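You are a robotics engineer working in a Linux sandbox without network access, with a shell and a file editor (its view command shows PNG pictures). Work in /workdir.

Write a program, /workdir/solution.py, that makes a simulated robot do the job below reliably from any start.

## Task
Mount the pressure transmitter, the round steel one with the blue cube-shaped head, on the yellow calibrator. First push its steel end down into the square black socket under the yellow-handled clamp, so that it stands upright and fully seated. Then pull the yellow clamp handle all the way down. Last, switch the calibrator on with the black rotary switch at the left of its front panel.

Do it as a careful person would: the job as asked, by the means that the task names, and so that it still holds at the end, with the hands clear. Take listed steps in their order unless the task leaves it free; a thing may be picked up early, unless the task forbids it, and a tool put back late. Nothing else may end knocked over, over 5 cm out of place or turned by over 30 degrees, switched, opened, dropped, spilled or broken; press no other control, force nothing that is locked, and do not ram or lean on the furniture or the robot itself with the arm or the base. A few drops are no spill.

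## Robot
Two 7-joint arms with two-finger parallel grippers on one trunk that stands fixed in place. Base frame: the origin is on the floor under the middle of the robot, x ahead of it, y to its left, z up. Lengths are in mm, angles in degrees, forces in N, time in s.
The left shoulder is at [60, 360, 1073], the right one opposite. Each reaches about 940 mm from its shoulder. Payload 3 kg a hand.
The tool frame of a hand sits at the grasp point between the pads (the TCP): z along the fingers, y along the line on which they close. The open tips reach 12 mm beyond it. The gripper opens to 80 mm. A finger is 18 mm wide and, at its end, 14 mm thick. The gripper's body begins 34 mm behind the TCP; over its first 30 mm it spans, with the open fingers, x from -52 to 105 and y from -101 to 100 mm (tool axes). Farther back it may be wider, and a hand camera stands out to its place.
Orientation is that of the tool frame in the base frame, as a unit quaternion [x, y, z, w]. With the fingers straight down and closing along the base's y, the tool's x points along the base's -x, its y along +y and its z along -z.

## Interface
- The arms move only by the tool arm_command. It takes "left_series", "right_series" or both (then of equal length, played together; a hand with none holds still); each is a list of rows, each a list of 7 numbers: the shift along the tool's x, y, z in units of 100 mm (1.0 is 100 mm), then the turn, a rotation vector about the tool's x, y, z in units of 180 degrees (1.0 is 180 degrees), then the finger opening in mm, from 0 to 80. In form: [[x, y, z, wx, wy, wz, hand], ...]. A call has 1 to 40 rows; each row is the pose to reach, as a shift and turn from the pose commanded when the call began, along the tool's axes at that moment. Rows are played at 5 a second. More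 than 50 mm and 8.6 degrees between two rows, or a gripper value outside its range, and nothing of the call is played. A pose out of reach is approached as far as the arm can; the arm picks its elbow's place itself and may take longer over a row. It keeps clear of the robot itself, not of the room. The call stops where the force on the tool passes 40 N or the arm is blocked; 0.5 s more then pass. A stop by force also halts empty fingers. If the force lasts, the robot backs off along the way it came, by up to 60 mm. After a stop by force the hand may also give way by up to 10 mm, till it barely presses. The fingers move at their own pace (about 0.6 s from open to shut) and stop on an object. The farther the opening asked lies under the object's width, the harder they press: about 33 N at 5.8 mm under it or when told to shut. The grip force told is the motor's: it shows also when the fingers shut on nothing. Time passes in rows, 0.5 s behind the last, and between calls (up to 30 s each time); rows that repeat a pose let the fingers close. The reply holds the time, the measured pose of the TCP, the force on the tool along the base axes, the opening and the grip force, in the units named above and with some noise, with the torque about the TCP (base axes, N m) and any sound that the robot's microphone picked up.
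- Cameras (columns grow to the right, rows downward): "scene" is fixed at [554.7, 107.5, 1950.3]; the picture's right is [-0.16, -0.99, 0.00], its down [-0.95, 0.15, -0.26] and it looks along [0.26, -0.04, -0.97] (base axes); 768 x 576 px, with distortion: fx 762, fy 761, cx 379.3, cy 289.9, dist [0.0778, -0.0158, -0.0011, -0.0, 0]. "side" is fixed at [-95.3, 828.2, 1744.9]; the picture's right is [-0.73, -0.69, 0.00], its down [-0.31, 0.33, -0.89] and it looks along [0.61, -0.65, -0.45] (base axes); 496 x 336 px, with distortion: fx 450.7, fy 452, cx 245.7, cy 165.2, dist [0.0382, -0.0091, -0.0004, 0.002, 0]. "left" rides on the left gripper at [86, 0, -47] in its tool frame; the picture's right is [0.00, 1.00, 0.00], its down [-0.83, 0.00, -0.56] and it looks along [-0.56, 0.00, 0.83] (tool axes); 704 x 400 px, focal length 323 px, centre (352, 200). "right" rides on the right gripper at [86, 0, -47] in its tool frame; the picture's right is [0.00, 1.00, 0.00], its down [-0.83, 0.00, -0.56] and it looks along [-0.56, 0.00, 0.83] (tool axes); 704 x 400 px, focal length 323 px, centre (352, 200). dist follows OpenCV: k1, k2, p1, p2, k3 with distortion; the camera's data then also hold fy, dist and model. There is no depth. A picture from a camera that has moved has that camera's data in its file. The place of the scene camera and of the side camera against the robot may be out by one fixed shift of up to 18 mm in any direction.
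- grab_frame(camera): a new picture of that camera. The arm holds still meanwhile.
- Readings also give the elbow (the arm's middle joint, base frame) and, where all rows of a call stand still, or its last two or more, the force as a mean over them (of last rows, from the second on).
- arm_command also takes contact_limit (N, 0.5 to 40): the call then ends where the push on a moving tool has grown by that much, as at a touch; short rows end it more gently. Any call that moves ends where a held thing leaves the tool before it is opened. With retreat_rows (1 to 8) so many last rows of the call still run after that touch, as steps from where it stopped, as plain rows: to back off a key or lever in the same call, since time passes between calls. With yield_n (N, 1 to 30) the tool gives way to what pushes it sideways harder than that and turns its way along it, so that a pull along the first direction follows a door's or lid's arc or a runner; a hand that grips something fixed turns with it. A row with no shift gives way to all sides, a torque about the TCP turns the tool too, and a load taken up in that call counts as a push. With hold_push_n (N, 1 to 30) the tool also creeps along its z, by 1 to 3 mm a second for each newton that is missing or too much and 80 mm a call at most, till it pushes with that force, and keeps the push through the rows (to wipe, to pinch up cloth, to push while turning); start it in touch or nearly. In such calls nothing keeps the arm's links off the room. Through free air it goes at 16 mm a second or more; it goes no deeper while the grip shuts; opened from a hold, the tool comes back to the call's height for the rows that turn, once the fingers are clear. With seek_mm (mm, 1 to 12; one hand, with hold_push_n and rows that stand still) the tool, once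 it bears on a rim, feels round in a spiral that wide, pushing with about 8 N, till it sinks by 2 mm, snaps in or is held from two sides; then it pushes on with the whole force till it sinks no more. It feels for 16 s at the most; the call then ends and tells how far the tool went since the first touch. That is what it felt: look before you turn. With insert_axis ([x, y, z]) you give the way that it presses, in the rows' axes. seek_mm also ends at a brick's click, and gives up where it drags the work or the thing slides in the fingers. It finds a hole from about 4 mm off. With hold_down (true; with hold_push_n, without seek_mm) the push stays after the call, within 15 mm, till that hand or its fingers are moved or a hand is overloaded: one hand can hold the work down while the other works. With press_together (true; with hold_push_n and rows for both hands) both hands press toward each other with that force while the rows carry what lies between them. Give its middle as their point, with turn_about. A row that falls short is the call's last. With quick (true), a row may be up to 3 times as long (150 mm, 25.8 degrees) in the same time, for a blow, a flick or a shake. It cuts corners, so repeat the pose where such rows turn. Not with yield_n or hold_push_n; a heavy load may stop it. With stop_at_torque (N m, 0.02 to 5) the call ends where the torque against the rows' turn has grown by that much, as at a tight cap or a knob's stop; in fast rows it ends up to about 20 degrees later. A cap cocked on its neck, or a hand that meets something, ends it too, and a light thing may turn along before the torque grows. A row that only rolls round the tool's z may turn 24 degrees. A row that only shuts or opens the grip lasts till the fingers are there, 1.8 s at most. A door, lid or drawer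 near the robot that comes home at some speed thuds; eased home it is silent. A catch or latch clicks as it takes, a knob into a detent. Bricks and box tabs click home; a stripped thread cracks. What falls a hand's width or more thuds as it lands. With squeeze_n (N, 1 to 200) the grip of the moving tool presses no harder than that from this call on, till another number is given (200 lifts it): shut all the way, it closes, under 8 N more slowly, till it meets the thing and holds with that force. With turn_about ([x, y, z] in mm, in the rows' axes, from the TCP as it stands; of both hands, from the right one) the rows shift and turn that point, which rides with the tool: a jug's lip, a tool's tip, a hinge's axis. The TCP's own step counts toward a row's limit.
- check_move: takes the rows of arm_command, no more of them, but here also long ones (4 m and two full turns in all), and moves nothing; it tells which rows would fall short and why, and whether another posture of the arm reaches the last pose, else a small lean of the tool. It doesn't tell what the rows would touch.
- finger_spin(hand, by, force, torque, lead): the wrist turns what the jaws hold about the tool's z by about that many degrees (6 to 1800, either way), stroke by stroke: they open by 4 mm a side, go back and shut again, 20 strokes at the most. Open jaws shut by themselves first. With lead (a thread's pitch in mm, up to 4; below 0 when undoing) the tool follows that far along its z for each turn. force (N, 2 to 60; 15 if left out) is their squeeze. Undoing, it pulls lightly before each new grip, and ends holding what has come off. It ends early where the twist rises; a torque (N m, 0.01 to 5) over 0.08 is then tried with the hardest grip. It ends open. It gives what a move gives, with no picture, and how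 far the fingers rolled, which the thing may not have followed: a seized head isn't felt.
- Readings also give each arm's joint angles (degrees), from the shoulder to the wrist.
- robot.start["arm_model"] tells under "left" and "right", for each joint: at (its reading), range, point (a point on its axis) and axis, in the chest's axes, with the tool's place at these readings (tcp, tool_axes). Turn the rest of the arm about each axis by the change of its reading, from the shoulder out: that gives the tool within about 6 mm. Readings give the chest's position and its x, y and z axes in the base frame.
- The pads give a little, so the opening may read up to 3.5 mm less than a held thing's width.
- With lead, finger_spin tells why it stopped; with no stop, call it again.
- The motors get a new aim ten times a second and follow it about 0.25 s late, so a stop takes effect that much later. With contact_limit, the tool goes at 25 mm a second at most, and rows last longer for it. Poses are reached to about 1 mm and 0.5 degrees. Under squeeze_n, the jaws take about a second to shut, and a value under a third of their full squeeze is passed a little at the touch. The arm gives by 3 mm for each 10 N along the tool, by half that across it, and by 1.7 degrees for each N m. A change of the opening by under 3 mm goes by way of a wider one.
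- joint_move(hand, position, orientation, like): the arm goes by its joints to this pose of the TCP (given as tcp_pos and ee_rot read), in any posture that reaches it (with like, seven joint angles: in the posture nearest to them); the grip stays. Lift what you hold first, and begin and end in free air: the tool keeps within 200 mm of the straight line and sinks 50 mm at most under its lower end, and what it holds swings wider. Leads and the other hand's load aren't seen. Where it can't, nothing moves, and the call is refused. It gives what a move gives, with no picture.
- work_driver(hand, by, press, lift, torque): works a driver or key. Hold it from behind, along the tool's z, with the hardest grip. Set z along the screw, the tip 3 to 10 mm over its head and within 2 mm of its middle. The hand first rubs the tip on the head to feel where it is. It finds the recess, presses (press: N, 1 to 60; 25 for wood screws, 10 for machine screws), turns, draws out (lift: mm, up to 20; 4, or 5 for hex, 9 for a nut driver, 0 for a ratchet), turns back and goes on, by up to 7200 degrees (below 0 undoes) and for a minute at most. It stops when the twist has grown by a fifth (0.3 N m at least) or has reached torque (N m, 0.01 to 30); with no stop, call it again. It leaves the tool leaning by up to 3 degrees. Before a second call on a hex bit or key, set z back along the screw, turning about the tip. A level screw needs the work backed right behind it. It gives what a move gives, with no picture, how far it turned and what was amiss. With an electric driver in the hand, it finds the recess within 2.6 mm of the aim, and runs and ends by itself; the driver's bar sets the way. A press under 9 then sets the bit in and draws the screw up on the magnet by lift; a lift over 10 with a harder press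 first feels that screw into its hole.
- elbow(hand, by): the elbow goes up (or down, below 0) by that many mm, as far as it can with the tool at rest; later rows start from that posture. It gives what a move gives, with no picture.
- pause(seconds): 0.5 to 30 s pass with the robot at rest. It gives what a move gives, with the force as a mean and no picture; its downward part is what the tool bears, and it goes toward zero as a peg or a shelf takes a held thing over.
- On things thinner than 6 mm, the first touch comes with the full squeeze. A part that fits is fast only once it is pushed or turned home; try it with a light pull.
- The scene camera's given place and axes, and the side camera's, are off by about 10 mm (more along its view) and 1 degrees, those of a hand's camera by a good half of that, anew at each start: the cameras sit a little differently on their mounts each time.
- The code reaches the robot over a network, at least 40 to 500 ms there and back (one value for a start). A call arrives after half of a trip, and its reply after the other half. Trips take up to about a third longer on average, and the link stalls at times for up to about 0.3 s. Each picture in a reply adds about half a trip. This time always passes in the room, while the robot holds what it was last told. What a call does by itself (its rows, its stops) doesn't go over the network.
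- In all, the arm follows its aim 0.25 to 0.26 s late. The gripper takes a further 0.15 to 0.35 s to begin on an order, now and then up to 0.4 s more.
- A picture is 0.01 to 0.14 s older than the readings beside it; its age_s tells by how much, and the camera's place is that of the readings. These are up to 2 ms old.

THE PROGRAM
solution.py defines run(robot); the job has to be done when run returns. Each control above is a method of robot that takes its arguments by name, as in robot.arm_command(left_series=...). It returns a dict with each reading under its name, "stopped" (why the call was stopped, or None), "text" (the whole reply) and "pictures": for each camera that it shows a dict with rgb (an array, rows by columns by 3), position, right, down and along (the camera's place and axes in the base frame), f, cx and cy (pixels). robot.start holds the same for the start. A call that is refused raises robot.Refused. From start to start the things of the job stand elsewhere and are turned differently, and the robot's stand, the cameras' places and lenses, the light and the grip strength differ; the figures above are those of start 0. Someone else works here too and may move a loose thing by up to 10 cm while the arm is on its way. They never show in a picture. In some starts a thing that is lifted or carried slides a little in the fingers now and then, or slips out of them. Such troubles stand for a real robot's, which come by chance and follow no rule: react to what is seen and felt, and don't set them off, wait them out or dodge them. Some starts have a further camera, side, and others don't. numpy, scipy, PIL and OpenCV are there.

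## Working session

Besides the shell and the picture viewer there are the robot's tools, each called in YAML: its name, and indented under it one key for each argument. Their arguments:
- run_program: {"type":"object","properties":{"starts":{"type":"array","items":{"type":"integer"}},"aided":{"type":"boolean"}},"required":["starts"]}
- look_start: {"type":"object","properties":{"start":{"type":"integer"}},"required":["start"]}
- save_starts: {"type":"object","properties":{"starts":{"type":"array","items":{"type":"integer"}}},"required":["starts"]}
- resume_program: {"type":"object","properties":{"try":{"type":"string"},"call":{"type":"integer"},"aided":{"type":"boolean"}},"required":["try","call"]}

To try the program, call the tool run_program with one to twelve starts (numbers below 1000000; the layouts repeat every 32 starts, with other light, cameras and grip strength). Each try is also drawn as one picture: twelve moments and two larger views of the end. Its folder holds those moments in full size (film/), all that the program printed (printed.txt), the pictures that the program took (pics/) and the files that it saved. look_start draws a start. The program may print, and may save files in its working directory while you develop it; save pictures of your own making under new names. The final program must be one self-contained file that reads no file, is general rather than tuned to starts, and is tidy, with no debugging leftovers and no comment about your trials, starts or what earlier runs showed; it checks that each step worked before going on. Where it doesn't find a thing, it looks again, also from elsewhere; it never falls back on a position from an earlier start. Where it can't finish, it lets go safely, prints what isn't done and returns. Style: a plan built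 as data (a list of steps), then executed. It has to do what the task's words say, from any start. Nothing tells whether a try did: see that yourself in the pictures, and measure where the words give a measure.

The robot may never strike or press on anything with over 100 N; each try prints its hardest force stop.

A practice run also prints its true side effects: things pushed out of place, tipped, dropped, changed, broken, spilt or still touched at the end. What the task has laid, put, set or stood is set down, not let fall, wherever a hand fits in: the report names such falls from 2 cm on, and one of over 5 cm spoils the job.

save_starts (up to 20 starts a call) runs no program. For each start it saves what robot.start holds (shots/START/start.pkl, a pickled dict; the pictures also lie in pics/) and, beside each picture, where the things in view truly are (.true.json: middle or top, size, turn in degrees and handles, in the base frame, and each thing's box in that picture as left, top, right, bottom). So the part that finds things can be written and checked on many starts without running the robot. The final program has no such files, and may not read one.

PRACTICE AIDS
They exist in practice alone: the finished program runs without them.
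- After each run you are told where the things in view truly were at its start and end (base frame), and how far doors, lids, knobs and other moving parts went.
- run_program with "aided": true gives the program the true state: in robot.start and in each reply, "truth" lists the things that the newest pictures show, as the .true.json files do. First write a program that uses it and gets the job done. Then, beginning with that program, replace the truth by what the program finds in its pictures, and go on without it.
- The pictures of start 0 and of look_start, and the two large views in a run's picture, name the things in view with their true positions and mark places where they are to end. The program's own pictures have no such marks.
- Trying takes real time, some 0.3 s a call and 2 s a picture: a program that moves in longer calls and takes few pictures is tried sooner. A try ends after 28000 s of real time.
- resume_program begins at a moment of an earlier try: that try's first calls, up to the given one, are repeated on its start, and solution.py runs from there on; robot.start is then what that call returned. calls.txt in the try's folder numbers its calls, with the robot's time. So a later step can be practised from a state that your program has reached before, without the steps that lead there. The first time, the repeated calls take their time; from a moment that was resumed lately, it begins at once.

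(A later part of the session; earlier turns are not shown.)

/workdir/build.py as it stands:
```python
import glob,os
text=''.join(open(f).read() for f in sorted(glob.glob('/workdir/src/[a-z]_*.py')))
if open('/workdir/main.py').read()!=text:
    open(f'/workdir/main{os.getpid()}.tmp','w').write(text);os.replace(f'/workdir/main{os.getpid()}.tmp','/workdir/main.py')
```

```bash
cd /workdir && cat src/d_eyes.py
```

```text
# ---------------------------------------------------------------- finding things

CAMERAS = ("left", "right", "scene", "side")
RIG_DOUBT, HAND_CAMERA_DOUBT, FIXED_CAMERA_DOUBT = (20, 20, 2, 0.02, 0.02, 3), (5, 0.4), (13, 0.7)
DRIFT = np.r_[0.2, 0.2, 0.2, 0, 0, 0.03, np.repeat([(0.1, 0.03)] * 4, 3)]
CASE_TOP = np.array([230.0, 0, 150])
RIG_PATTERN = [     # points, what they look like, weight
    (lattice((160, 195, 270, 305), (-90, -45, 0, 45, 90), (150,)), YELLOW, 1.0),
    (np.r_[lattice((110, 350), (-80, 0, 80), (150,)), lattice((170, 290), (-140, 140), (150,))], YELLOW, -0.5),
    (np.r_[lattice((-28, 28), (-15, 15), (32,)), lattice((-15, 15), (-24, 24), (32,))], BLACK, 1.5),
    (lattice((-42, 0, 45), (-40, 40), (12,)), BLACK, -0.7),
    (np.r_[lattice((-70,), (-30, 30), (0,)), lattice((-30, 20), (-75, 75), (0,))], BLACK, -0.7),
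]
STANDING_DOUBT, FALLEN_DOUBT, HELD_DOUBT = (5, 5, 1, 0.2, 0.2, 8), (4, 4, 4, 6, 6, 10), (4, 1.5, 4, 1.5, 5, 5)
LOGGER_DOUBT = (6, 6, 0.5, 0.2, 0.2, 10)
ROLLS = np.array([pose(turn(Z, roll)) for roll in range(0, 360, 15)])
LIKELY, CERTAIN = 0.5, 0.72


def blobs(mask, least):
    """Centre pixels and areas of a mask's patches, the largest first."""
    cleaned = cv2.morphologyEx(np.uint8(mask > 0.5), cv2.MORPH_OPEN, np.ones((3, 3)))
    _, _, stats, centres = cv2.connectedComponentsWithStats(cleaned)
    areas = stats[:, cv2.CC_STAT_AREA]
    return [(centres[k], areas[k]) for k in 1 + np.argsort(-areas[1:]) if areas[k] >= least]


def at_height(view, camera, pixel, height):
    """Where a pixel's ray from this camera pose meets a level, and how far off that is."""
    ray = camera[:3, :3] @ view.rays(pixel[None])[0]
    distance = (height - camera[2, 3]) / (ray[2] or 1e-9)
    return camera[:3, 3] + distance * ray, distance


def rig_guesses(view):
    """Rough poses of the rig in the base frame, from its yellow case and black socket."""
    smooth = [cv2.GaussianBlur(mask, (0, 0), 2) for mask in view.masks]
    turned = np.array([pose(turn(Z, yaw)) @ pose(position=-CASE_TOP) for yaw in range(0, 360, 4)])
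    shifts = lattice(range(-100, 101, 10), range(-100, 101, 10), (0,))
    guesses = []
    for pixel, _ in blobs(view.masks[YELLOW], 300)[:3]:
        top, distance = at_height(view, view.given, pixel, BENCH_HEIGHT + CASE_TOP[2])
        if 0 < distance < 2500:
            frames = np.repeat(turned, len(shifts), 0)
            frames[:, :3, 3] += top + np.tile(shifts, (len(turned), 1))
            seen = np.linalg.inv(view.given) @ frames
            scores = sum(weight * view.spot(seen, points, smooth[colour]) for points, colour, weight in RIG_PATTERN)
            for _ in range(3):
                best = np.argmax(scores)
                guesses.append((scores[best], frames[best]))
                scores[np.linalg.norm(frames[:, :3, 3] - frames[best, :3, 3], axis=1) < 35] = -9
    return [frame for score, frame in sorted(guesses, key=lambda guess: -guess[0])[:4] if score > 0.4]


def resting_poses(middle):
    """The ways in which the transmitter can stand, lean or lie with the middle of its head at this point."""
    frames = np.array([pose(turn(Z, yaw) @ turn(Y, lean) @ turn(Z, roll), middle) @ pose(position=-HEAD_MIDDLE)
                       for lean in range(0, 136, 15) for yaw in range(0, 360, 15) for roll in range(0, 360, 90)])
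    ground = lowest(frames)
    unrest = np.abs(ground - RIM / 2)
    return frames[unrest < max(RIM / 2 + 12, unrest.min() + 1)]


def stood_up(frame):
    """The nearest pose in which the transmitter stands on the bench, in the socket or on its rim."""
    level = min((0, SEAT, RIM), key=lambda height: abs(frame[2, 3] - height))
    return pose(turn(Z, heading_of(frame)), (*place(frame, HEAD_MIDDLE)[:2], level))


class Eyes:
    """Keeps the estimates of the rig's pose and of each camera's mounting error, and finds things."""

    def __init__(self, cell):
        self.cell = cell
        self.anchor = self.state = self.cover = None

    # -- pictures

    def view(self, camera, reply):
        if camera in CAMERAS[:2]:
            return View(camera, reply["pictures"][camera], opening=self.cell.reading[f"{camera}_gripper_width"])
        return View(camera, reply["pictures"][camera], arms=[arm.present_bulk() for arm in self.cell.arms])

    def grab(self, camera):
        return self.view(camera, self.cell.robot.grab_frame(camera=camera))

    def look(self, arm):
        """A new picture from a hand, which also corrects the estimates."""
        view = self.grab(arm.side)
        arm.offset = (view.given @ np.linalg.inv(CAMERA))[:3, 3] - arm.reported()[:3, 3]
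        if arm.load is not None:
            self.cell.transmitter = arm.tool() @ arm.load
        self.register(view)
        return view

    def overviews(self):
        """A new picture from the camera overhead, if the rig can be made out in it."""
        view = self.grab("scene")
        return [view] if self.register(view) else []

    def bodies(self, view, state=None, transmitter=True):
        """The rig, then the fingers if it is a hand's picture, then the other known things."""
        state = self.state if state is None else state
        error = state[6:].reshape(-1, 6)[CAMERAS.index(view.camera)]
        correction = np.linalg.inv(nudged(np.eye(4), error))
        rig = correction @ np.linalg.inv(view.given) @ nudged(self.anchor, state[:6])
        bodies = [Body(rig, RIG_SOLIDS)]
        if view.fingers:
            bodies.append(Body(correction @ np.linalg.inv(CAMERA), view.fingers))
        elif self.cell.rig is not None:
            bodies.append(Body(correction @ np.linalg.inv(view.given), view.arms))
        bodies.append(Body(rig @ lever_at(self.cell.lever_angle), LEVER_SOLIDS))
        if self.cell.logger is not None:
            bodies.append(Body(rig @ self.cell.logger, LOGGER_SOLIDS))
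        if transmitter and self.cell.transmitter is not None:
            bodies.append(Body(rig @ self.cell.transmitter, TRANSMITTER_SOLIDS))
        return bodies

    # -- the rig

    def match(self, view, k=0):
        """Fit the estimates to the outline of the view's k-th body."""
        def shown(state):
            bodies = self.bodies(view, state)
            return [(view, bodies.pop(k), bodies)]

        return fit(self.state, self.cover, shown)

    def adopt(self, found):
        self.state, self.cover = found.state, found.cover
        self.cell.rig = nudged(self.anchor, self.state[:6])

    def register(self, view):
        """Correct the estimates by the fingers' outline and then the rig's; False if that was not found."""
        self.cover = self.cover + np.diag(DRIFT ** 2)
        for k in (1, 0) if view.fingers else (0,):
            found = self.match(view, k)
            if found.share > 0.55:
                self.adopt(found)
        return found.share > 0.55

    def is_sure(self):
        return self.cell.rig is not None and np.trace(self.cover[:3, :3]) < 3 ** 2

    def find_rig(self, view):
        """Start the estimates afresh from this picture; False if it does not show the calibrator."""
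        doubt = np.r_[RIG_DOUBT, np.repeat([HAND_CAMERA_DOUBT] * 2 + [FIXED_CAMERA_DOUBT] * 2, 3)]
        self.state, self.cover = np.zeros(len(doubt)), np.diag(doubt ** 2)
        tried = []
        for self.anchor in rig_guesses(view):
            found = self.match(view)
            if found.share > 0.55 and found.count > (150 if view.fingers else 50):
                tried.append((found.share * found.count, self.anchor, found))
        if tried:
            _, self.anchor, found = max(tried, key=lambda entry: entry[0])
            self.adopt(found)
        return bool(tried)

    # -- the loose things

    def free_range(self, view, rays):
        """How far along each ray a new blue thing would show; against the logger it would not show at all."""
        bodies = self.bodies(view, transmitter=False)
        free = view.shows(view.project(1000 * rays))
        if self.cell.logger is not None:
            free &= np.isinf(first_hits(rays, [Body(bodies[-1].frame, LOGGER_HALO)]))
        return np.where(free, first_hits(rays, bodies), 0)

    def blue_places(self, views, spread):
        """Places over the bench that look blue from all sides about so far around, the bluest first."""
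        step = 5
        axes = [*map(np.arange, *WORK_AREA, (step, step)), np.arange(0, 135, step)]
        voxels = lattice(*axes)
        seen = [place(self.bodies(view)[0].frame, voxels) for view in views]
        some = np.any([view.sample(view.masks[BLUE], view.project(points)) > 0.5
                       for view, points in zip(views, seen)], 0)
        some[some] = box_gaps(voxels[some], FIXTURES) > 0
        total = count = 0
        for view, points in zip(views, seen):
            blue, black = (view.sample(mask, view.project(points[some])) for mask in view.masks[[BLUE, BLACK]])
            shown = self.free_range(view, unit(points[some])) > np.linalg.norm(points[some], axis=1)
            total, count = total + shown * (blue - 0.5 * (1 - blue) * (1 - black)), count + shown
        votes = np.zeros(len(voxels))
        votes[some] = np.maximum(total / np.maximum(count, 2), 0)
        votes = ndimage.gaussian_filter(votes.reshape([*map(len, axes)]), np.divide(spread, step), mode="constant")
        votes = votes.ravel()
        while votes.max() > 0.06:
            middle = voxels[np.argmax(votes)]
            votes[np.linalg.norm(voxels - middle, axis=1) < 28] = 0
            yield middle

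    def refine(self, views, guess, doubt, axes=np.eye(3), solids=TRANSMITTER_SOLIDS):
        """Fit a thing's outline; the doubt is along and about these axes, through its head."""
        about = pose(axes, place(guess, HEAD_MIDDLE))
        scenes = [(view, self.bodies(view, transmitter=False)) for view in views]

        def frame(state):
            return nudged(about, state) @ np.linalg.inv(about) @ guess

        def shown(state):
            return [(view, Body(bodies[0].frame @ frame(state), solids), bodies) for view, bodies in scenes]

        found = fit(np.zeros(6), np.diag(np.square(doubt, dtype=float)), shown)
        return frame(found.state), found.share

    def find_logger(self, views):
        """The pose of the blue logger, or None."""
        for middle in itertools.islice(self.blue_places(views, (7, 9, 18)), 2):
            fits = [self.refine(views, pose(turn(Z, yaw), middle * (1, 1, 0)), LOGGER_DOUBT, solids=LOGGER_SOLIDS)
                    for yaw in range(0, 180, 45)]
            frame, share = max(fits, key=lambda found: found[1])
            if share > 0.55:
                return frame
        return None

    def likeness(self, views, frames):
        """How well poses that share the place of the head explain the pictures' colours; 1 is perfect."""
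        total, weight = np.zeros(len(frames)), 0
        disc = lattice(range(-90, 91, 3), range(-90, 91, 3))
        disc = disc[np.hypot(*disc.T) < 91]
        for view in views:
            seen = self.bodies(view)[0].frame @ frames
            middle = place(seen[0], HEAD_MIDDLE)
            across = unit(np.cross(middle, Y))
            points = middle + disc @ [across, np.cross(across, unit(middle))]
            pixels, rays = view.project(points), unit(points)
            limit = self.free_range(view, rays)
            entries = ray_entries(Body(seen, TRANSMITTER_CORE), rays)
            part = np.where(entries.min(0) < limit, entries.argmin(0), 3)
            blue, black, bench = (view.sample(mask, pixels) for mask in (*view.masks[[BLUE, BLACK]], view.bench))
            around = (np.hypot(*disc.T) < 36) & (limit > np.linalg.norm(middle))
            evidence = np.array([2 * blue - 1, 4 * black - 2, 0.1 - 0.25 * bench - blue, -blue * around])
            total += np.maximum(evidence[part, np.arange(len(disc))].sum(1) / 150, -0.2)
            weight += around[np.hypot(*disc.T) < 20].mean()
        return total / max(weight, 0.6)

    def at_rest(self, views, guess):
        """The transmitter's pose near the guess, exactly upright if it stands, and how well that fits."""
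        frame = guess
        if tilt(guess) > 1:
            frame, share = self.refine(views, guess, FALLEN_DOUBT, guess[:3, :3])
        if tilt(frame) < 5:
            frame, share = self.refine(views, stood_up(frame), STANDING_DOUBT)
        quarters = frame @ ROLLS[::6]
        scores = self.likeness(views, quarters) - (0, 0.02, 0.02, 0.02)
        return quarters[np.argmax(scores)], (share + scores.max()) / 2

    def follow(self, view, guess):
        """The pose of the transmitter if it rests near the guess, else None."""
        frame, merit = self.at_rest([view], guess)
        return frame if merit > LIKELY else None

    def held(self, view, tool, guess):
        """The pose of the transmitter between the fingers, where it can swing and slide down, or None."""
        across = tool[:3, 1]
        forward = unit(np.cross(across, guess[:3, 2]))
        axes = np.c_[forward, across, np.cross(forward, across)]
        fits = [self.refine([view], shifted(guess, -drop * Z), HELD_DOUBT, axes) for drop in (0, 6, 12)]
        frame, share = max(fits, key=lambda found: found[1])
        return frame if share > LIKELY else None

    def guesses(self, views):
        """Rough poses of the transmitter at each blue place: upright first, then the likeliest others."""
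        for middle in itertools.islice(self.blue_places(views, (9, 9, 11)), 5):
            frames = resting_poses(middle)
            scores = self.likeness(views, frames)
            leads = [stood_up(frames[0])] if frames[0, 2, 2] > 0.99 else []
            while len(leads) < 4 and scores.max() > 0.1:
                leads.append(frames[np.argmax(scores)])
                scores[frames[:, :3, 2] @ leads[-1][:3, 2] > 0.92] = 0
            for rolled in (lead @ ROLLS for lead in leads):
                yield rolled[np.argmax(self.likeness(views, rolled))]

    def search(self, views):
        """The transmitter's pose, wherever on the bench it stands, leans or lies, or None."""
        best, best_merit = None, LIKELY
        for guess in self.guesses(views):
            frame, merit = self.at_rest(views, guess)
            if merit > best_merit:
                best, best_merit = frame, merit
            if merit > CERTAIN:
                break
        return best

    def find_things(self, views):
        """Look for the blue logger and then for the transmitter; False if that is not found."""
        self.cell.logger = self.cell.transmitter = None
        self.cell.logger = self.find_logger(views)
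        self.cell.transmitter = self.search(views)
        return self.cell.transmitter is not None

    def clutter(self, views):
        """Boxes around whatever stands loose on the bench: what no picture shows to be empty."""
        step, levels = 8, np.arange(4, 100, 10)
        axes = [np.arange(low + 14, high, step) for low, high in zip(*WORK_AREA)]
        shape = len(axes[0]), len(axes[1]), len(levels)
        voxels = lattice(*axes, levels)
        empty, seen = np.zeros(len(voxels), bool), np.zeros(len(voxels), int)
        for view in views:
            bodies = self.bodies(view)
            points = place(bodies[0].frame, voxels)
            pixels = view.project(points)
            clear = view.shows(pixels) & ~empty
            clear[clear] = np.isinf(first_hits(unit(points[clear]), bodies))
            bare = cv2.morphologyEx(view.bench, cv2.MORPH_CLOSE, np.ones((3, 3)))
            empty[clear] = view.sample(bare, pixels[clear]) > 0.9
            seen += clear
        heights = 10 * np.cumprod(~empty.reshape(shape), 2).sum(2)
        ground = voxels.reshape(*shape, 3)[:, :, 0]
        known = self.cell.obstacles(lever=False, clutter=False)[1:] + [LEADS]
        loose = (heights >= 20) & (seen.reshape(shape)[..., :2].max(2) >= 2) & (box_gaps(ground, known) > 12)
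        boxes = []
        for tall, share in ((loose, 25), (loose & (heights > 60), 80)):
            labels, count = ndimage.label(ndimage.binary_opening(tall, np.ones((2, 2))))
            for patch in (labels == k for k in range(1, count + 1)):
                low, high = padded((ground[patch].min(0), ground[patch].max(0)), step / 2)
                boxes.append(((*low[:2], 0), (*high[:2], max(np.percentile(heights[patch], share), 60))))
        return boxes

    # -- the clamp and the switch

    def dial(self, view, frames, stripe, beside, image):
        """For each frame of the rig, how far a stripe in plain sight outshines both of its sides."""
        rig, *others = self.bodies(view)
        frames = rig.frame @ frames
        middles = place(frames, stripe.mean(0, keepdims=True))[:, 0]
        sides = np.maximum(*[view.spot(frames, stripe + sign * beside, image) for sign in (1, -1)])
        in_sight = view.shows(view.project(middles)) & ~hidden(middles, others[:1])
        return (view.spot(frames, stripe, image) - sides) * in_sight

    def lever_angle(self, view):
        """How far the clamp's handle is pulled down, or None if the picture does not show it."""
        angles = np.arange(-2, LEVER_SWING + 8, 0.5)
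        stripe = HANDLE + lattice(range(-28, 29, 4)) * HANDLE_AXIS
        stripe = np.r_[stripe - 6 * X, stripe + 6 * X]
        scores = self.dial(view, np.array([lever_at(angle) for angle in angles]), stripe, 22 * X, view.masks[YELLOW])
        return float(np.median(angles[scores > scores.max() - 0.1])) if scores.max() > 0.75 else None

    def switch_angle(self, view):
        """How far the switch's white mark leans to the right, or None if the picture does not show it."""
        trials = lattice(range(-45, 46, 5), range(-2, 3), range(-2, 3))
        frames = np.array([pose(turn(X, angle), (SWITCH_FACE, SWITCH[1] + y, SWITCH[2] + z)) for angle, y, z in trials])
        scores = self.dial(view, frames, lattice((0,), (0,), range(3, 11)), 3 * Y, view.light)
        return trials[np.argmax(scores), 0] if scores.max() > 0.2 else None
```

```bash
cd /workdir && cat src/e_job.py; cat devrun.py; cat work/data.py; cat work/s2.py
```

```text
# ---------------------------------------------------------------- the job

REST_POSTURES = [np.array([swing, -35, 0, 105, 0, 105, 0], float) for swing in (-15, 0, -35, 15)]
LOOKOUT_HEIGHT = BENCH_HEIGHT + 540
RIG_MIDDLE = np.array([10.0, 20, 40])
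SEARCHES = [((-90, 20, 40), 55), ((-90, -110, 40), 75), ((-60, 150, 40), 75), ((-60, -250, 40), 60),
            ((-120, 300, 40), 60), ((60, -130, 40), 45), ((60, 150, 40), 45)]    # target, elevation
VIEWPOINTS = [(-20, 30, 300), (15, 30, 300), (-40, 45, 380), (35, 45, 380)]     # swing, elevation, distance
CLAMPED, SWITCHED_ON = LEVER_SWING - 4, 20


class Job:
    def __init__(self, robot):
        self.robot = robot
        self.cell = Cell(robot)
        self.eyes = Eyes(self.cell)
        self.arm = None         # the arm at work

    # -- arms and viewpoints

    def other_arm(self):
        return next(arm for arm in self.cell.arms if arm is not self.arm)

    def rest(self, arm):
        """Put an arm out of the way."""
        for posture in REST_POSTURES:
            if arm.route(posture) is not None:
                return arm.travel(posture)
        raise Trouble(f"the {arm.side} arm has no free way back")

    def look_at(self, target, swing, elevation=55, distance=400):
        """Take a picture of the target with the working hand, from about its shoulder's side."""
        way = target - place(np.linalg.inv(self.cell.rig), self.arm.chain.shoulder)
        heading = np.clip(np.degrees(np.arctan2(way[1], way[0])), -40, 20) + swing
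        boxes = self.cell.obstacles()
        choice = self.arm.best(look_strokes(target, heading, elevation, distance, boxes), boxes)
        if choice is not None:
            self.arm.begin(choice, 80)
        return self.eyes.look(self.arm)

    def views_of(self, target):
        """Pictures from where the hand is, and then from one viewpoint after the other."""
        yield self.eyes.look(self.arm)
        for viewpoint in VIEWPOINTS:
            yield self.look_at(target, *viewpoint)

    def measure(self, gauge, target):
        """The first answer that the gauge gives from pictures of the target."""
        for answer in map(gauge, self.views_of(target)):
            if answer is not None:
                return answer
        raise Trouble("no picture shows whether it worked")

    def employ(self, arm):
        """Put this arm to work and the other at rest, and match its camera to the rig."""
        self.arm = arm
        self.rest(self.other_arm())
        for swing in (25, -25):
            self.look_at(RIG_MIDDLE, swing)

    def choose(self, strokes, **obstacles):
        """The best of strokes(arm, boxes); the arm at work is kept unless the other does clearly better."""
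        def best(arm):
            boxes = self.cell.obstacles(**obstacles)
            return arm.best(strokes(arm, boxes), boxes, from_here=arm.load is not None)

        choice = best(self.arm)
        if self.arm.load is None and (choice is None or choice.score < 24):
            self.rest(self.arm)
            rival = best(self.other_arm())
            if rival and (choice is None or rival.score > choice.score + 5):
                self.employ(rival.arm)
                return best(rival.arm)
        return choice

    # -- the calibrator

    def first_views(self):
        """Pictures from every camera: as things stand, then with the hands moved apart and raised."""
        cameras = [camera for camera in CAMERAS[::-1] if camera in self.robot.start["pictures"]]
        yield self.eyes.grab("scene")
        for shift, heading in itertools.product((0, 120), (0, 35, -35)):
            for arm, side in zip(self.cell.arms, (1, -1)):
                spot = arm.chain.shoulder + (330, side * shift, 0)
                tool = pose(attitude(heading, 10), (*spot[:2], LOOKOUT_HEIGHT))
                arm.send(polyline([arm.aim, tool])[1:])
            yield from map(self.eyes.grab, cameras)

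    def find_calibrator(self):
        if not any(map(self.eyes.find_rig, self.first_views())):
            raise Trouble("no picture shows the calibrator")
        self.employ(min(self.cell.arms, key=lambda arm: np.linalg.norm(arm.chain.shoulder - self.cell.rig[:3, 3])))

    def knows_calibrator(self):
        return self.eyes.is_sure()

    # -- the transmitter

    def survey(self):
        """Find the transmitter, look at it more closely and map the loose things around it."""
        for target, elevation in SEARCHES:
            self.rest(self.arm)
            views = self.eyes.overviews() + [self.look_at(target, swing, elevation) for swing in (25, -25)]
            if self.eyes.find_things(views):
                target = place(self.cell.transmitter, CENTRE)
                views += [self.look_at(target, swing, 65, 330) for swing in (-45, 45)]
                if self.eyes.find_things(views):
                    self.cell.clutter = self.eyes.clutter(views)
                    return
        raise Trouble("no picture shows the transmitter")

    def plan_transfer(self):
        """A way to the socket, or else to a place on the bench from which there is a better one."""
        def direct(arm, boxes):
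            starts = [start for start in grasps(arm, boxes) if start[2][2, 3] > HEAD_BOTTOM - 10]
            return transfer_strokes(arm, starts, SEATS, boxes)

        def indirect(arm, boxes):
            starts = grasps(arm, boxes)
            return direct(arm, boxes) + [stroke for goals in rests
                                         for stroke in transfer_strokes(arm, starts, goals, boxes)]

        choice = self.choose(direct, transmitter=False)
        if choice is None or choice.score < 10:
            frame, boxes = self.cell.transmitter, self.cell.obstacles(transmitter=False)
            rests = [stopovers(self.cell.arms, boxes, 0, (0, 180))]
            if tilt(frame) > 30:
                roll = 90 * round(np.degrees(np.arctan2(frame[2, 1], -frame[2, 0])) / 90)
                rests.append(stopovers(self.cell.arms, boxes, 90, (roll,)))
            choice = self.choose(indirect, transmitter=False)
        if choice is None:
            self.cell.transmitter = None
            raise Trouble("no hand has a way with the transmitter")
        return choice

    def mount(self):
        if self.cell.transmitter is None:
            self.survey()
            if self.is_seated():
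                return
        choice = self.plan_transfer()
        self.pick_up(choice)
        self.deliver(choice.stroke.detail)

    def pick_up(self, choice):
        """Close in on the transmitter, looking at each stage whether it is still there, and grasp it."""
        arm, planned, grip = self.arm, self.cell.transmitter, choice.stroke.detail.grip
        grasp, middle = backed(choice.stroke.poses[0], -APPROACH), grip[2, 3] * Z
        arm.begin(choice, GRASP_OPENING)
        for distance in (35, 0):
            seen = self.cell.transmitter = self.eyes.follow(self.eyes.look(arm), self.cell.transmitter)
            shift = None if seen is None else place(seen, middle) - place(planned, middle)
            if seen is None or np.linalg.norm(shift) > 7 or apart(seen, planned)[1] > 15:
                raise Trouble("the transmitter is no longer as it was")
            target = backed(shifted(grasp, shift), distance)
            touched = not arm.go(target, mm=5, contact_limit=5)
            if apart(arm.tool(), target)[0] > 4:
                raise Trouble("the hand did not get to the transmitter")
        if not touched:
            arm.settle(target, 1.5)
        arm.grip(0)
        if not HEAD_WIDTH - 4 < arm.width() < (38 if grip[2, 3] > HEAD_BOTTOM else 44):
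            raise Trouble("the fingers did not get a good hold of the transmitter")
        arm.load = np.linalg.inv(grip)

    def check_load(self):
        """See how the transmitter sits in the hand now; if that is unclear, look again from higher up."""
        arm = self.arm
        for _ in range(3):
            view = self.eyes.look(arm)
            if not arm.holds():
                raise Trouble("the transmitter has slipped out of the fingers")
            seen = self.eyes.held(view, arm.tool(), self.cell.transmitter)
            if seen is not None:
                self.cell.transmitter, arm.load = seen, np.linalg.inv(arm.tool()) @ seen
                return
            arm.go(shifted(arm.tool(), 12 * Z), mm=5)
        raise Trouble("no picture shows how the transmitter sits in the hand")

    def deliver(self, transfer):
        """Carry the transmitter to its goal and set it down there, following how it shifts in the hand."""
        arm, way, tries = self.arm, list(transfer.carry), 0
        while tries < 10:
            over, free = hovering(transfer.goal), True
            error = np.linalg.inv(over) @ self.cell.transmitter
            allowed = (1 if transfer.goal[2, 3] == SEAT else 4) + 0.3 * tries
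            tries += not way
            if way:
                free = arm.go(way.pop(0), contact_limit=6)
            elif np.linalg.norm(error[:3, 3]) > allowed or tilt(error) > allowed:
                free = arm.go(over @ np.linalg.inv(arm.load), mm=5, dwell=2, contact_limit=5)
            elif self.lower(transfer.goal):
                return self.release(transfer.goal)
            if not free and arm.holds():
                arm.go(shifted(arm.tool(), 12 * Z), mm=5)
            self.check_load()
            distance, angle = apart(np.linalg.inv(arm.load), transfer.grip)
            if not free or distance > 5 or angle > 6:
                transfer, tries = self.plan_transfer().stroke.detail, tries + 1
                way = list(transfer.carry)
        raise Trouble("the transmitter could not be set in its place")

    def lower(self, goal):
        """Push the transmitter down onto the goal; False, and lifted again, if it stayed above it."""
        arm, start, level = self.arm, self.arm.tool(), lowest(goal)
        socket = goal[2, 3] == SEAT
        if not arm.go(arm.lowered_to(level + 8), mm=3, contact_limit=4) and arm.holds() and socket:
            arm.send([arm.aim] * 2, hold_push_n=10, seek_mm=5, insert_axis=(-arm.tool()[2, :3]).tolist())
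        if arm.holds():
            arm.go(arm.lowered_to(level - 8), mm=2, contact_limit=10 if socket else 4)
        self.check_load()
        if lowest(self.cell.transmitter) < level + (4 if socket else 7):
            return True
        arm.go(start, mm=5)
        return False

    def release(self, goal):
        arm, left = self.arm, self.cell.transmitter
        arm.load = None
        arm.grip(GRASP_OPENING)
        arm.move(backed(arm.tool(), APPROACH), mm=15)
        self.cell.transmitter = self.eyes.follow(self.eyes.look(arm), left if tilt(goal) > 1 else stood_up(left))

    def is_seated(self):
        frame = self.cell.transmitter
        return frame is not None and tilt(frame) < 4 and np.all(np.abs(frame[:3, 3] - SEAT * Z) < (8, 4, 4))

    # -- the clamp

    def pull_clamp(self):
        start = self.cell.lever_angle
        choice = self.choose(lambda arm, boxes: clamp_strokes(start, boxes), lever=False)
        if choice is None:
            raise Trouble("no hand reaches the clamp's handle")
        arm, grasp = self.arm, choice.stroke.detail
        arm.begin(choice, HANDLE_OPENING)
        self.eyes.look(arm)
        arm.move(cage(grasp, start), mm=5, contact_limit=6)
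        arm.grip(CAGE_OPENING)
        slowly_from = max(LEVER_SWING - 6, start)
        if arm.go(*[cage(grasp, angle) for angle in np.linspace(start, slowly_from, 28)], dwell=2):
            arm.go(*[cage(grasp, angle) for angle in np.linspace(slowly_from, LEVER_SWING + 6, 36)], contact_limit=10)
        arm.grip(HANDLE_OPENING)
        arm.move(backed(arm.tool(), 90), mm=15)

    def is_clamped(self):
        self.cell.lever_angle = max(self.measure(self.eyes.lever_angle, PIVOT - 70 * X), 0)
        return self.cell.lever_angle > CLAMPED

    # -- the switch

    def switch_on(self):
        choice = self.choose(lambda arm, boxes: switch_strokes(boxes))
        if choice is None:
            raise Trouble("no hand reaches the switch")
        arm = self.arm
        (far, near), push, out = choice.stroke.detail
        arm.begin(choice, 80)
        self.eyes.look(arm)
        arm.move(near, mm=15)
        self.eyes.look(arm)
        arm.settle(near)
        arm.move(push[0], mm=5, contact_limit=6)
        arm.settle(push[0])
        arm.sounds = ""
        for nudge in polyline(push, 1.2)[1:]:
            if not arm.go(nudge) or "click" in arm.sounds or np.linalg.norm(arm.force()) > 16:
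                break
        arm.move(shifted(arm.tool(), 1.5 * Y), shifted(arm.tool(), 1.5 * Y - (SWITCH_OVERLAP + 8) * X), mm=4)
        arm.move(out, far, mm=12)

    def is_on(self):
        return self.measure(self.eyes.switch_angle, SWITCH) > SWITCHED_ON

    # -- the end

    def step_back(self):
        self.look_at(RIG_MIDDLE + 50 * Z, *VIEWPOINTS[0])

    def all_holds(self):
        seat = self.cell.transmitter
        self.cell.transmitter = self.measure(lambda view: self.eyes.follow(view, seat), seat[:3, 3] + 60 * Z)
        return self.is_seated() and self.is_clamped() and self.is_on()

    def withdraw(self):
        self.rest(self.arm)

    def hands_clear(self):
        boxes = self.cell.obstacles()
        return all(clearance([arm.tool()], hand(arm.opening), boxes)[0] > 50 for arm in self.cell.arms)

    def let_go(self):
        """After a mishap: set what the hand holds down on the free bench, open the hand and draw it back."""
        arm = self.arm
        if arm is None or self.cell.rig is None:
            return
        if arm.holds():
            raised = hovering(arm.tool(), arm.load)
            way = free_spots(self.cell.obstacles(transmitter=False))[0] - place(raised @ arm.load, CENTRE)
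            arm.go(raised, shifted(raised, way * (1, 1, 0)), contact_limit=6)
            arm.go(arm.lowered_to(-20), mm=3, contact_limit=5)
        if arm.load is not None:
            arm.load = self.cell.transmitter = None
        arm.grip(max(arm.opening, HANDLE_OPENING))
        arm.retreat()


Step = namedtuple("Step", "name act check tries")

PLAN = [
    Step("find the calibrator", Job.find_calibrator, Job.knows_calibrator, 3),
    Step("seat the transmitter in the socket", Job.mount, Job.is_seated, 14),
    Step("pull the clamp handle down", Job.pull_clamp, Job.is_clamped, 3),
    Step("switch the calibrator on", Job.switch_on, Job.is_on, 4),
    Step("see that everything holds", Job.step_back, Job.all_holds, 2),
    Step("take the hands away", Job.withdraw, Job.hands_clear, 2),
]


def carry_out(job, step):
    """Try a step till its check passes; False if it never does."""
    for _ in range(step.tries):
        try:
            step.act(job)
            if step.check(job):
                return True
        except Trouble as trouble:
            print(f"{step.name}: {trouble}")
            with contextlib.suppress(Trouble):
                job.let_go()
    return False


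def run(robot):
    job = Job(robot)
    for number, step in enumerate(PLAN):
        if not carry_out(job, step):
            print("Not done:", "; ".join(left.name for left in PLAN[number:]))
            return
    print("Done: the transmitter is seated and clamped, and the calibrator is on.")
import sys,time,traceback; sys.path.insert(0,'/workdir')
from dev import *
import main
S={};PLAN0=list(main.PLAN)
def chain(n=5,skip=('send','go','move','grab','look','view','note2','grab2','<listcomp>','carry_out','run')):
    f=sys._getframe(2);o=[]
    while f and f.f_code.co_name!='carry_out':
        if f.f_code.co_name not in skip: o.append(f.f_code.co_name)
        f=f.f_back
    return o[:n]
note=Arm.note
def note2(a,reply):
    ok=note(a,reply);n=chain()
    if a.cell.rig is not None and ('travel' not in n or not ok): say(a,a.side[0]+' '+'<'.join(n[:2]))
    return ok
Arm.note=note2
def grab2(e,camera):
    r=e.cell.robot.grab_frame(camera=camera);c=e.cell
    LOG.append((chain()[0],camera,{k:v for k,v in c.reading.items() if k not in('pictures','arm_model')},r,dict(lever=c.lever_angle,load=[a.load for a in c.arms],chain=chain())));S['last']=r
    return e.view(camera,r)
Eyes.grab=grab2
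def truth_item():
    if 'truth' not in S['last']: return None
    t=named(S['last']).get('pressure transmitter')
    return t
def report(name):
    f=getattr(Eyes,name)
    def g(e,*a,**k):
        t0=time.process_time();out=f(e,*a,**k);o=f'   [{len(LOG)-1}] {name} ';r=S['last'];T=named(r) if 'truth' in r else {}
        if name in('follow','held','search'):
            t=T.get('pressure transmitter')
            if out is None: o+='NONE'
            else: o+=f'{out[:3,3]} tilt {tilt(out):.1f} yaw {np.degrees(np.arctan2(out[1,0],out[0,0])):.0f}'
            if t:
                c=place(np.linalg.inv(e.cell.rig),t['centre']);o+=f" | true centre {c} tilt {t['tilt']} yaw {(t['yaw']-90-np.degrees(np.arctan2(e.cell.rig[1,0],e.cell.rig[0,0]))+180)%360-180:.0f}"
                if out is not None: o+=f' ERR {place(out,48*Z)-c}'
        elif name=='register':
            o+=str(out)+' '+a[0].camera
            if 'F' in S: d=np.linalg.inv(S['F'])@e.cell.rig;o+=f' rig err {d[:3,3]} {np.degrees(d[1,0]):.2f}'
        elif name=='clutter': o+=str([np.r_[b[0][:2],b[1]].round().astype(int).tolist() for b in out])
        else: o+=f"{out} true {T.get('transmitter clamp' if name=='lever_angle' else 'loop calibrator power switch',{}).get('now')}"
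        print(o);return out
    setattr(Eyes,name,g)
for n in('follow','held','search','register','clutter','lever_angle','switch_angle'): report(n)
choose=Job.choose
def choose2(j,*a,**k):
    c=choose(j,*a,**k);print('   choose',chain()[0],c and (c.arm.side,round(c.score,1),round(float(c.stroke.gap),1),round(float(c.stroke.cost),1)));return c
Job.choose=choose2
import json,os
CFG=json.load(open('/workdir/inject.json')) if os.path.exists('/workdir/inject.json') else {}
send=Arm.send
def send2(a,aims,**o):
    if 'drop' in S and a.load is not None and 'deliver' in chain(9) and len(aims)>1:
        P=a.cell.to_rig(np.array(aims))@a.load;near=(np.hypot(P[:,0,3],P[:,1,3])<=S['drop'])&(P[:,2,3]>35)
        if near.any():
            k=int(near.argmax());del S['drop'];print('INJECTED DROP at',P[k,:3,3])
            part=np.array((list(aims)+[aims[-1]]*9)[:k+5]);moves=np.linalg.inv(a.aim)@part
            rows=np.c_[moves[:,:3,3]/100,Rotation.from_matrix(moves[:,:3,:3]).as_rotvec()/np.pi,np.where(np.arange(len(part))>=k,42,0)]
            r=a.cell.robot.arm_command(**{f'{a.side}_series':rows.tolist()});a.note(r);a.aim=a.reported();a.opening=42
            a.load=None;a.cell.reading['stopped']='injected'
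            return False
    return send(a,aims,**o)
Arm.send=send2
def run(robot):
    S.clear();LOG.clear()
    rnd=np.random.default_rng(int(abs(sum(robot.start['left_joint angles']))*1000+abs(robot.start['left_tcp_pos'][0])*10+robot.start['pictures']['scene']['f']*100))
    if 'drop' in CFG: S['drop']=rnd.uniform(*CFG['drop'])
    main.PLAN[:]=PLAN0[:CFG.get('steps',9)]
    if 'truth' in robot.start: S['F']=rig_of(robot.start)
    try: main.run(robot)
    except Exception: print(traceback.format_exc())
    finally: pickle.dump(LOG,open('log.pkl','wb'));print('-'*2450)
import sys;sys.path.insert(0,'/workdir')
import glob,pickle,re,cv2
from dev import *
from grid import grid
def logs(pat='01[0-9]',start='*'):
    for d in sorted(glob.glob(f'/workdir/runs/{pat}_start{start}/log.pkl')):
        L=pickle.load(open(d,'rb'));n=int(re.search(r'start(\d+)',d)[1])
        F=next((rig_of(e[3]) for e in L if 'truth' in e[3] and 'transmitter port' in named(e[3])),None)
        yield d.split('/')[-2],n,L,F
class Fake:
    def __init__(s,start): s.start=start
START0=pickle.load(open('/workdir/shots/0/start.pkl','rb'));CELL0=Cell(Fake(START0))
def bulks(r):
    CELL0.reading=r;return [a.present_bulk() for a in CELL0.arms]
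def vw(e):
    tag,side,prev,r=e[:4];w=prev.get(side+'_gripper_width');v=View(side,r['pictures'][side],None if w is None else float(w),arms=[] if w is not None else bulks(prev));v.rgb=r['pictures'][side]['rgb'];v.tag=tag;return v
def draw(v,items,s=2,flip=True):
    im=cv2.resize(v.rgb[...,::-1],None,fx=s,fy=s,interpolation=cv2.INTER_CUBIC)
    off=np.arange(-4,4.1,.5)
    for m in items:
        if not len(m.pixels): continue
        miss,tr=nearest_edges(v.edges(m,off),off)
        for p,n,mi,t,b in zip(m.pixels,m.normals,miss,tr,m.blur):
            c=(0,0,255) if t<.3 else (0,255,0) if abs(mi)<1.5*b else (255,0,255)
            q=((p+.5)*s-.5)*16;cv2.circle(im,tuple(q.astype(int)),22,c,-1,cv2.LINE_AA,4)
            if t>=.3: cv2.line(im,tuple(q.astype(int)),tuple((q+n*mi*s*16).astype(int)),c,1,cv2.LINE_AA,4)
    return cv2.rotate(im,cv2.ROTATE_180) if flip and v.fingers else im
def steps(L):
    """Replay the log: yields k, entry, view, eyes."""
    c=Cell(Fake(START0));e=Eyes(c)
    for k,en in enumerate(L):
        v=vw(en);c.lever_angle=en[4]['lever'];c.transmitter=None
        if c.rig is None: e.find_rig(v)
        elif en[0]!='check_load': e.register(v)
        yield k,en,v,e
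def true_of(e,en):
    t=named(en[3]).get('pressure transmitter')
    return t and (place(np.linalg.inv(e.cell.rig),t['centre']),t['tilt'],(t['yaw']-90-heading_of(e.cell.rig)+180)%360-180)
from data import *
import time
at_rest=Eyes.at_rest;M=[]
def ar(e,*a):
    o=at_rest(e,*a);M.append(round(o[1],2));return o
Eyes.at_rest=ar
for name,n,L,F in logs(sys.argv[1],sys.argv[2] if len(sys.argv)>2 else '*'):
    views=[];done=0;last=None
    for k,en,v,e in steps(L):
        views.append(v)
        if k>=3 and [x[0] for x in L[k-2:k+1]]==['overviews','look_at','look_at'] and true_of(e,en):
            c,tl,yaw=true_of(e,en)
            done=done+1 if last is not None and np.linalg.norm(c-last)<3 else 0;last=c
            if done>=2: break
            t0=time.time();V=views[-3:];e.cell.logger=None;e.cell.logger=lg=e.find_logger(V);t1=time.time();M.clear();f=e.search(V)
            TL=[place(np.linalg.inv(e.cell.rig),t['centre']) for x in L[k-2:k+1] for t in things(x[3]) if t['name']=='data logger']
            o=f'{n}:{k} logger '+('NONE' if lg is None else f'{min([np.linalg.norm((t-lg[:3,3])[:2]) for t in TL]+[99]):.1f}')+f' true {c} tilt {tl} | '
            if f is None: o+='NONE'
            else: o+=f'err {place(f,48*Z)-c} tilt {tilt(f):.0f} '+(f'dyaw {(heading_of(f)-yaw+180)%360-180:.0f}' if tl<5 else f'roll {np.degrees(np.arctan2(f[2,1],-f[2,0])):.0f}')
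            print(o,[float(m) for m in M],f'{t1-t0:.1f}+{time.time()-t1:.1f}s',flush=True)
```

```bash
cd /workdir && export OMP_NUM_THREADS=1 && (python work/s2.py 016 > work/o1.txt 2>&1 & python work/s2.py 015 > work/o2.txt 2>&1; wait); cat work/o1.txt work/o2.txt; cat dev.py
```

```text
100:5 logger 99.0 true [-203.2  203.6   49.3] tilt 0 | err [ 0.6 -0.4 -1.3] tilt 0 dyaw -1 [0.74] 0.3+1.0s
100:11 logger 0.9 true [-81.   13.7  48.4] tilt 0 | err [ 0.1  0.1 -0. ] tilt 0 dyaw -0 [0.74] 0.2+1.0s
101:5 logger 1.4 true [-33.2  78.   50.3] tilt 0 | err [-0.5  0.6 -1.9] tilt 0 dyaw 1 [0.78] 0.3+0.9s
101:11 logger 0.9 true [-32.4 141.1  20.3] tilt 90 | err [-1.2  0.9 -0. ] tilt 90 roll 80 [0.73] 0.2+0.8s
102:5 logger 0.5 true [-99.4 -52.4  48.9] tilt 0 | err [-1.  -0.5  0.1] tilt 0 dyaw 0 [0.77] 0.3+0.8s
102:11 logger 0.9 true [-94.5 -33.   48.4] tilt 0 | err [ 0.3 -0.4  0.5] tilt 0 dyaw 1 [0.76] 0.3+0.9s
103:5 logger 0.4 true [ -4.3 -69.8  48.6] tilt 0 | err [ 0.6  0.4 -0.3] tilt 0 dyaw 1 [0.79] 0.2+0.8s
103:12 logger 0.4 true [-15.6 -96.3  20.3] tilt 90 | err [-0.5  0.2  0.2] tilt 89 roll 1 [0.88] 0.4+0.9s
103:15 logger 0.5 true [-15.7 -96.3  20.5] tilt 90 | err [-0.4  0.2  0.3] tilt 89 roll 1 [0.87] 0.3+0.6s
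104:5 logger 0.9 true [-48.8  85.1  50.1] tilt 0 | err [ 1.   1.  -1.7] tilt 0 dyaw 0 [0.81] 0.3+0.9s
104:11 logger 1.0 true [-21.7 -67.5  35.5] tilt 116 | err [ 0.1 -0.7 -0.9] tilt 113 roll -85 [0.81] 0.2+0.6s
104:14 logger 0.6 true [-21.6 -67.6  35.7] tilt 116 | err [-0.1 -0.6 -0.9] tilt 113 roll -85 [0.82] 0.2+0.6s
107:5 logger 0.4 true [-42.2 -80.8  50.6] tilt 0 | err [ 0.6  0.6 -2.3] tilt 0 dyaw -1 [0.78] 0.3+1.1s
107:11 logger 0.8 true [-39.8  85.2  20.6] tilt 90 | err [ 1.3  1.7 -0.3] tilt 89 roll -64 [0.64] 0.2+2.7s
107:14 logger 0.7 true [-39.6  85.1  20.8] tilt 90 | err [ 1.1  1.8 -0.7] tilt 89 roll -64 [0.64] 0.2+2.5s
108:5 logger 1.3 true [ 43.9 114.3  50.1] tilt 0 | err [-0.5  1.  -1.5] tilt 0 dyaw 1 [0.75] 0.2+0.8s
108:11 logger 1.5 true [30.7 80.2 49.6] tilt 0 | err [-0.7  0.9 -1.1] tilt 0 dyaw 0 [0.77] 0.2+1.0s
108:18 logger 0.9 true [-99.1 -53.6  20.4] tilt 90 | err [-1.6 -0.8  1.5] tilt 84 roll 32 [0.65] 0.2+2.8s
108:21 logger 0.9 true [-99.4 -53.6  20.6] tilt 90 | err [-2.  -0.  -0.9] tilt 91 roll 84 [0.68, 0.73] 0.3+2.9s
110:5 logger 1.5 true [ 41.  177.2  47.7] tilt 0 | err [ 0.5 -1.2  0.7] tilt 0 dyaw -0 [0.75] 0.3+0.9s
110:11 logger 1.2 true [ -6.5 102.9  47.5] tilt 0 | err [ 0.9 -1.2  0.8] tilt 0 dyaw 0 [0.76] 0.3+1.0s
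111:5 logger 99.0 true [-99.9  60.3  49.4] tilt 0 | err [ 0.7  0.  -1.2] tilt 0 dyaw 4 [0.7, 0.58, 0.7, 0.42, 0.23, 0.24, 0.21, 0.21, 0.05, 0.34, 0.16] 0.3+3.8s
111:11 logger 99.0 true [-117.2   44.6   19.3] tilt 90 | err [-0.2 -0.5  0.6] tilt 91 roll -163 [0.65, 0.27, 0.48, 0.66] 0.2+2.9s
111:14 logger 1.3 true [-117.2   44.5   19.4] tilt 90 | NONE [0.27, 0.11] 0.3+2.9s
113:5 logger 2.6 true [-72.   10.9  48.2] tilt 0 | err [ 1.6 -0.5 -0.2] tilt 0 dyaw -0 [0.77] 0.3+1.0s
113:11 logger 2.8 true [-20.9   6.8  80. ] tilt 0 | err [ 0.3 -0.1  0.7] tilt 0 dyaw -1 [0.79] 0.3+0.6s
113:14 logger 1.5 true [-21.    6.7  80.1] tilt 0 | err [ 1.5 -1.  -0.3] tilt 0 dyaw 2 [0.83] 0.3+0.7s
114:5 logger 99.0 true [-200.5   -0.7   48.2] tilt 0 | err [ 0.7 -1.3  0.1] tilt 0 dyaw 3 [0.71, 0.71, 0.58, 0.61, 0.09] 0.3+3.3s
114:11 logger 0.9 true [-122.5   44.5   19.4] tilt 90 | err [-0.3 -0.8  0.4] tilt 90 roll 104 [0.82] 0.3+0.7s
115:5 logger 0.7 true [  7.4 -70.3  48.6] tilt 0 | err [ 0.9 -0.  -0.4] tilt 0 dyaw 1 [0.74] 0.3+1.0s
115:11 logger 1.2 true [ -18.8 -130.3   19.9] tilt 90 | err [ 1.3 -1.5 -1.9] tilt 91 roll -2 [0.7, 0.37, 0.31, 0.31, 0.17, 0.75] 0.3+2.4s
115:14 logger 1.3 true [ -18.8 -130.5   20.2] tilt 90 | err [ 1.1 -1.  -2. ] tilt 91 roll -2 [0.69, 0.34, 0.32, 0.26, 0.18, 0.75] 0.3+2.5s
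104:5 logger 0.9 true [-48.9  85.2  50.3] tilt 0 | err [ 1.2  0.9 -1.9] tilt 0 dyaw -1 [0.8] 0.2+1.1s
105:5 logger 1.4 true [-199.2    8.8   48.9] tilt 0 | err [-0.1 -0.2 -0.7] tilt 0 dyaw -2 [0.83] 0.2+1.0s
105:8 logger 0.9 true [-199.2    8.4   48.6] tilt 0 | NONE [0.4, 0.28, 0.2, 0.2, 0.14] 0.3+3.0s
105:14 logger 0.4 true [-143.6  -61.8   20.7] tilt 90 | err [ 0.7 -0.7 -0.3] tilt 91 roll -0 [0.74] 0.2+0.8s
106:5 logger 0.6 true [-105.3  100.8   48.3] tilt 0 | err [ 0.7  0.1 -0.3] tilt 0 dyaw -1 [0.79] 0.2+0.8s
106:11 logger 0.5 true [-77.3  76.9  48. ] tilt 0 | err [ 0.4 -0.1  0.2] tilt 0 dyaw -2 [0.86] 0.2+0.8s
106:14 logger 0.4 true [-77.3  76.9  48.1] tilt 0 | err [ 0.1 -0.4  0.3] tilt 0 dyaw 2 [0.84] 0.3+0.9s
107:5 logger 0.8 true [-42.  -80.5  51. ] tilt 0 | err [ 0.4  0.5 -2.6] tilt 0 dyaw -0 [0.75] 0.2+0.9s
108:5 logger NONE true [ 43.8 114.6  50.2] tilt 0 | err [-0.4  0.7 -1.6] tilt 0 dyaw 1 [0.75] 0.4+0.9s
109:5 logger NONE true [  73.3 -154.3   50.9] tilt 0 | err [ 0.3 -0.1 -2.5] tilt 0 dyaw 1 [0.91] 0.4+0.9s
109:8 logger 0.4 true [  73.2 -155.1   50.5] tilt 0 | err [ 0.6  0.7 -2.1] tilt 0 dyaw 0 [0.77] 0.3+0.9s
110:5 logger NONE true [ 41.  177.3  47.3] tilt 0 | err [ 0.4 -1.6  0.9] tilt 0 dyaw 1 [0.72] 0.4+0.8s
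111:5 logger 99.0 true [-100.2   60.3   48.9] tilt 0 | err [ 0.6 -0.1 -0.6] tilt 0 dyaw -1 [0.78] 0.3+0.8s
111:8 logger 2.5 true [-100.1   60.1   48.8] tilt 0 | err [ 0.6  0.9 -0.6] tilt 0 dyaw -3 [0.69, 0.18, 0.61, 0.5, 0.39, 0.39, 0.28, 0.49] 0.3+3.7s
112:5 logger 0.7 true [-88.  -76.7  48.8] tilt 0 | err [ 1.1 -0.3 -0.7] tilt 0 dyaw 2 [0.78] 0.3+0.9s
112:10 logger 0.7 true [-124.2 -149.3   19.3] tilt 90 | NONE [] 0.3+2.5s
112:13 logger 0.8 true [-124.2 -149.2   19.4] tilt 90 | NONE [] 0.2+2.5s
113:5 logger 1.7 true [-72.   10.8  48.4] tilt 0 | err [ 1.7 -0.2 -0.1] tilt 0 dyaw -0 [0.77] 0.3+0.9s
114:5 logger 2.6 true [-200.8   -0.7   47.9] tilt 0 | err [ 1.5 -1.7 -0.2] tilt 0 dyaw 1 [0.72, 0.72, 0.52, 0.51, 0.42, 0.51] 0.3+3.7s
115:5 logger 1.0 true [  7.1 -70.2  48.6] tilt 0 | err [ 1.   0.2 -0.2] tilt 0 dyaw 1 [0.77] 0.3+1.0s
import sys,pickle;sys.path.insert(0,'/workdir')
import build
from main import *
np.set_printoptions(suppress=True,precision=1,linewidth=200)
def things(r):
    t=r['truth']
    return t['things'] if isinstance(t,dict) else t
def named(r): return {x['name']:x for x in things(r)}
def rig_of(r):
    po=named(r)['transmitter port'];return pose(turn(Z,po['yaw']+90),[*po['top'][:2],850])
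def item_of(r,rig):
    t=named(r).get('pressure transmitter')
    return t and np.linalg.inv(rig)@pose(turn(Z,t['yaw']-90),np.array(t['centre'])-48*Z)
def say(a,tag=''):
    r=a.cell.reading;extra=[l for l in r['text'].split('\n') if not l.startswith(('left_','right_','chest','time'))and 'joints allow' not in l]
    print(tag,'t',r['time'],'p',a.tool()[:3,3],'F',a.force(),'M',(a.read('ft_torque')@a.cell.rig[:3,:3]).round(2).tolist(),'w',a.width(),a.read('finger_force'),'q',a.read('joint angles').round().astype(int),extra)
LOG=[]
def snap(a,tag=''):
    r=a.cell.robot.grab_frame(camera=a.side);LOG.append((tag,a.side,a.cell.reading,r));p=r['pictures'][a.side]
    a.offset=(pose(np.array([p['right'],p['down'],p['along']]).T,p['position'])@np.linalg.inv(CAMERA))[:3,3]-a.reported()[:3,3]
    t=named(r).get('pressure transmitter')
    if t: print('   truth',place(np.linalg.inv(a.cell.rig),t['centre']),t['yaw'],t['tilt'],'tool',a.tool()[:3,3])
    return r
```

```bash
cd /workdir && cat work/pic.py work/s3.py && OMP_NUM_THREADS=1 python work/pic.py 3 016:111:12,13,14 015:105:6,7,8
```

```text
from data import *
# pic.py RUN:START:k,k,k ...
ims=[]
for a in sys.argv[2:]:
    run,st,ks=a.split(':');name,n,L,F=next(logs(run,st))
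    for k in map(int,ks.split(',')):
        e=L[k];im=e[3]['pictures'][e[1]]['rgb'][...,::-1].copy()
        im=cv2.rotate(im,cv2.ROTATE_180) if e[1] in('left','right') else cv2.resize(im,None,fx=400/im.shape[0],fy=400/im.shape[0],interpolation=cv2.INTER_AREA)
        cv2.putText(im,f'{n}:{k} {e[0]}',(2,14),0,.5,(0,0,255),1);ims.append(im)
grid(ims,'/workdir/work/a.png',int(sys.argv[1]))
from data import *
name,n,L,F=next(logs(sys.argv[1],sys.argv[2]));K=int(sys.argv[3]);views=[]
for k,en,v,e in steps(L[:K+1]): views.append(v)
V=views[-3:];e.cell.logger=e.find_logger(V);print(e.cell.logger,true_of(e,L[K]))
for m in itertools.islice(e.blue_places(V,(15,15,15)),6):
    fr=resting_poses(m);s=e.likeness(V,fr);b=fr[s.argmax()];print(m,s.max().round(2),tilt(b).round(),[e.likeness([v],b[None])[0].round(2) for v in V])
f=e.search(V);ims=[]
for v in V:
    bs=e.bodies(v,transmitter=False);marks=[] if f is None else [v.outline(Body(bs[0].frame@f,TRANSMITTER_SOLIDS),bs)]
    if e.cell.logger is not None: marks.append(v.outline(bs[-1],bs[:-1]))
    im=draw(v,marks,1.5 if v.fingers else 1.04);ims.append(im)
    m=cv2.resize(np.uint8(np.dstack([v.masks[BLUE],v.bench*.4,v.masks[BLACK]*.6])*255),im.shape[1::-1]);ims.append(cv2.rotate(m,cv2.ROTATE_180) if v.fingers else m)
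grid(ims,'/workdir/work/a.png',2)
```

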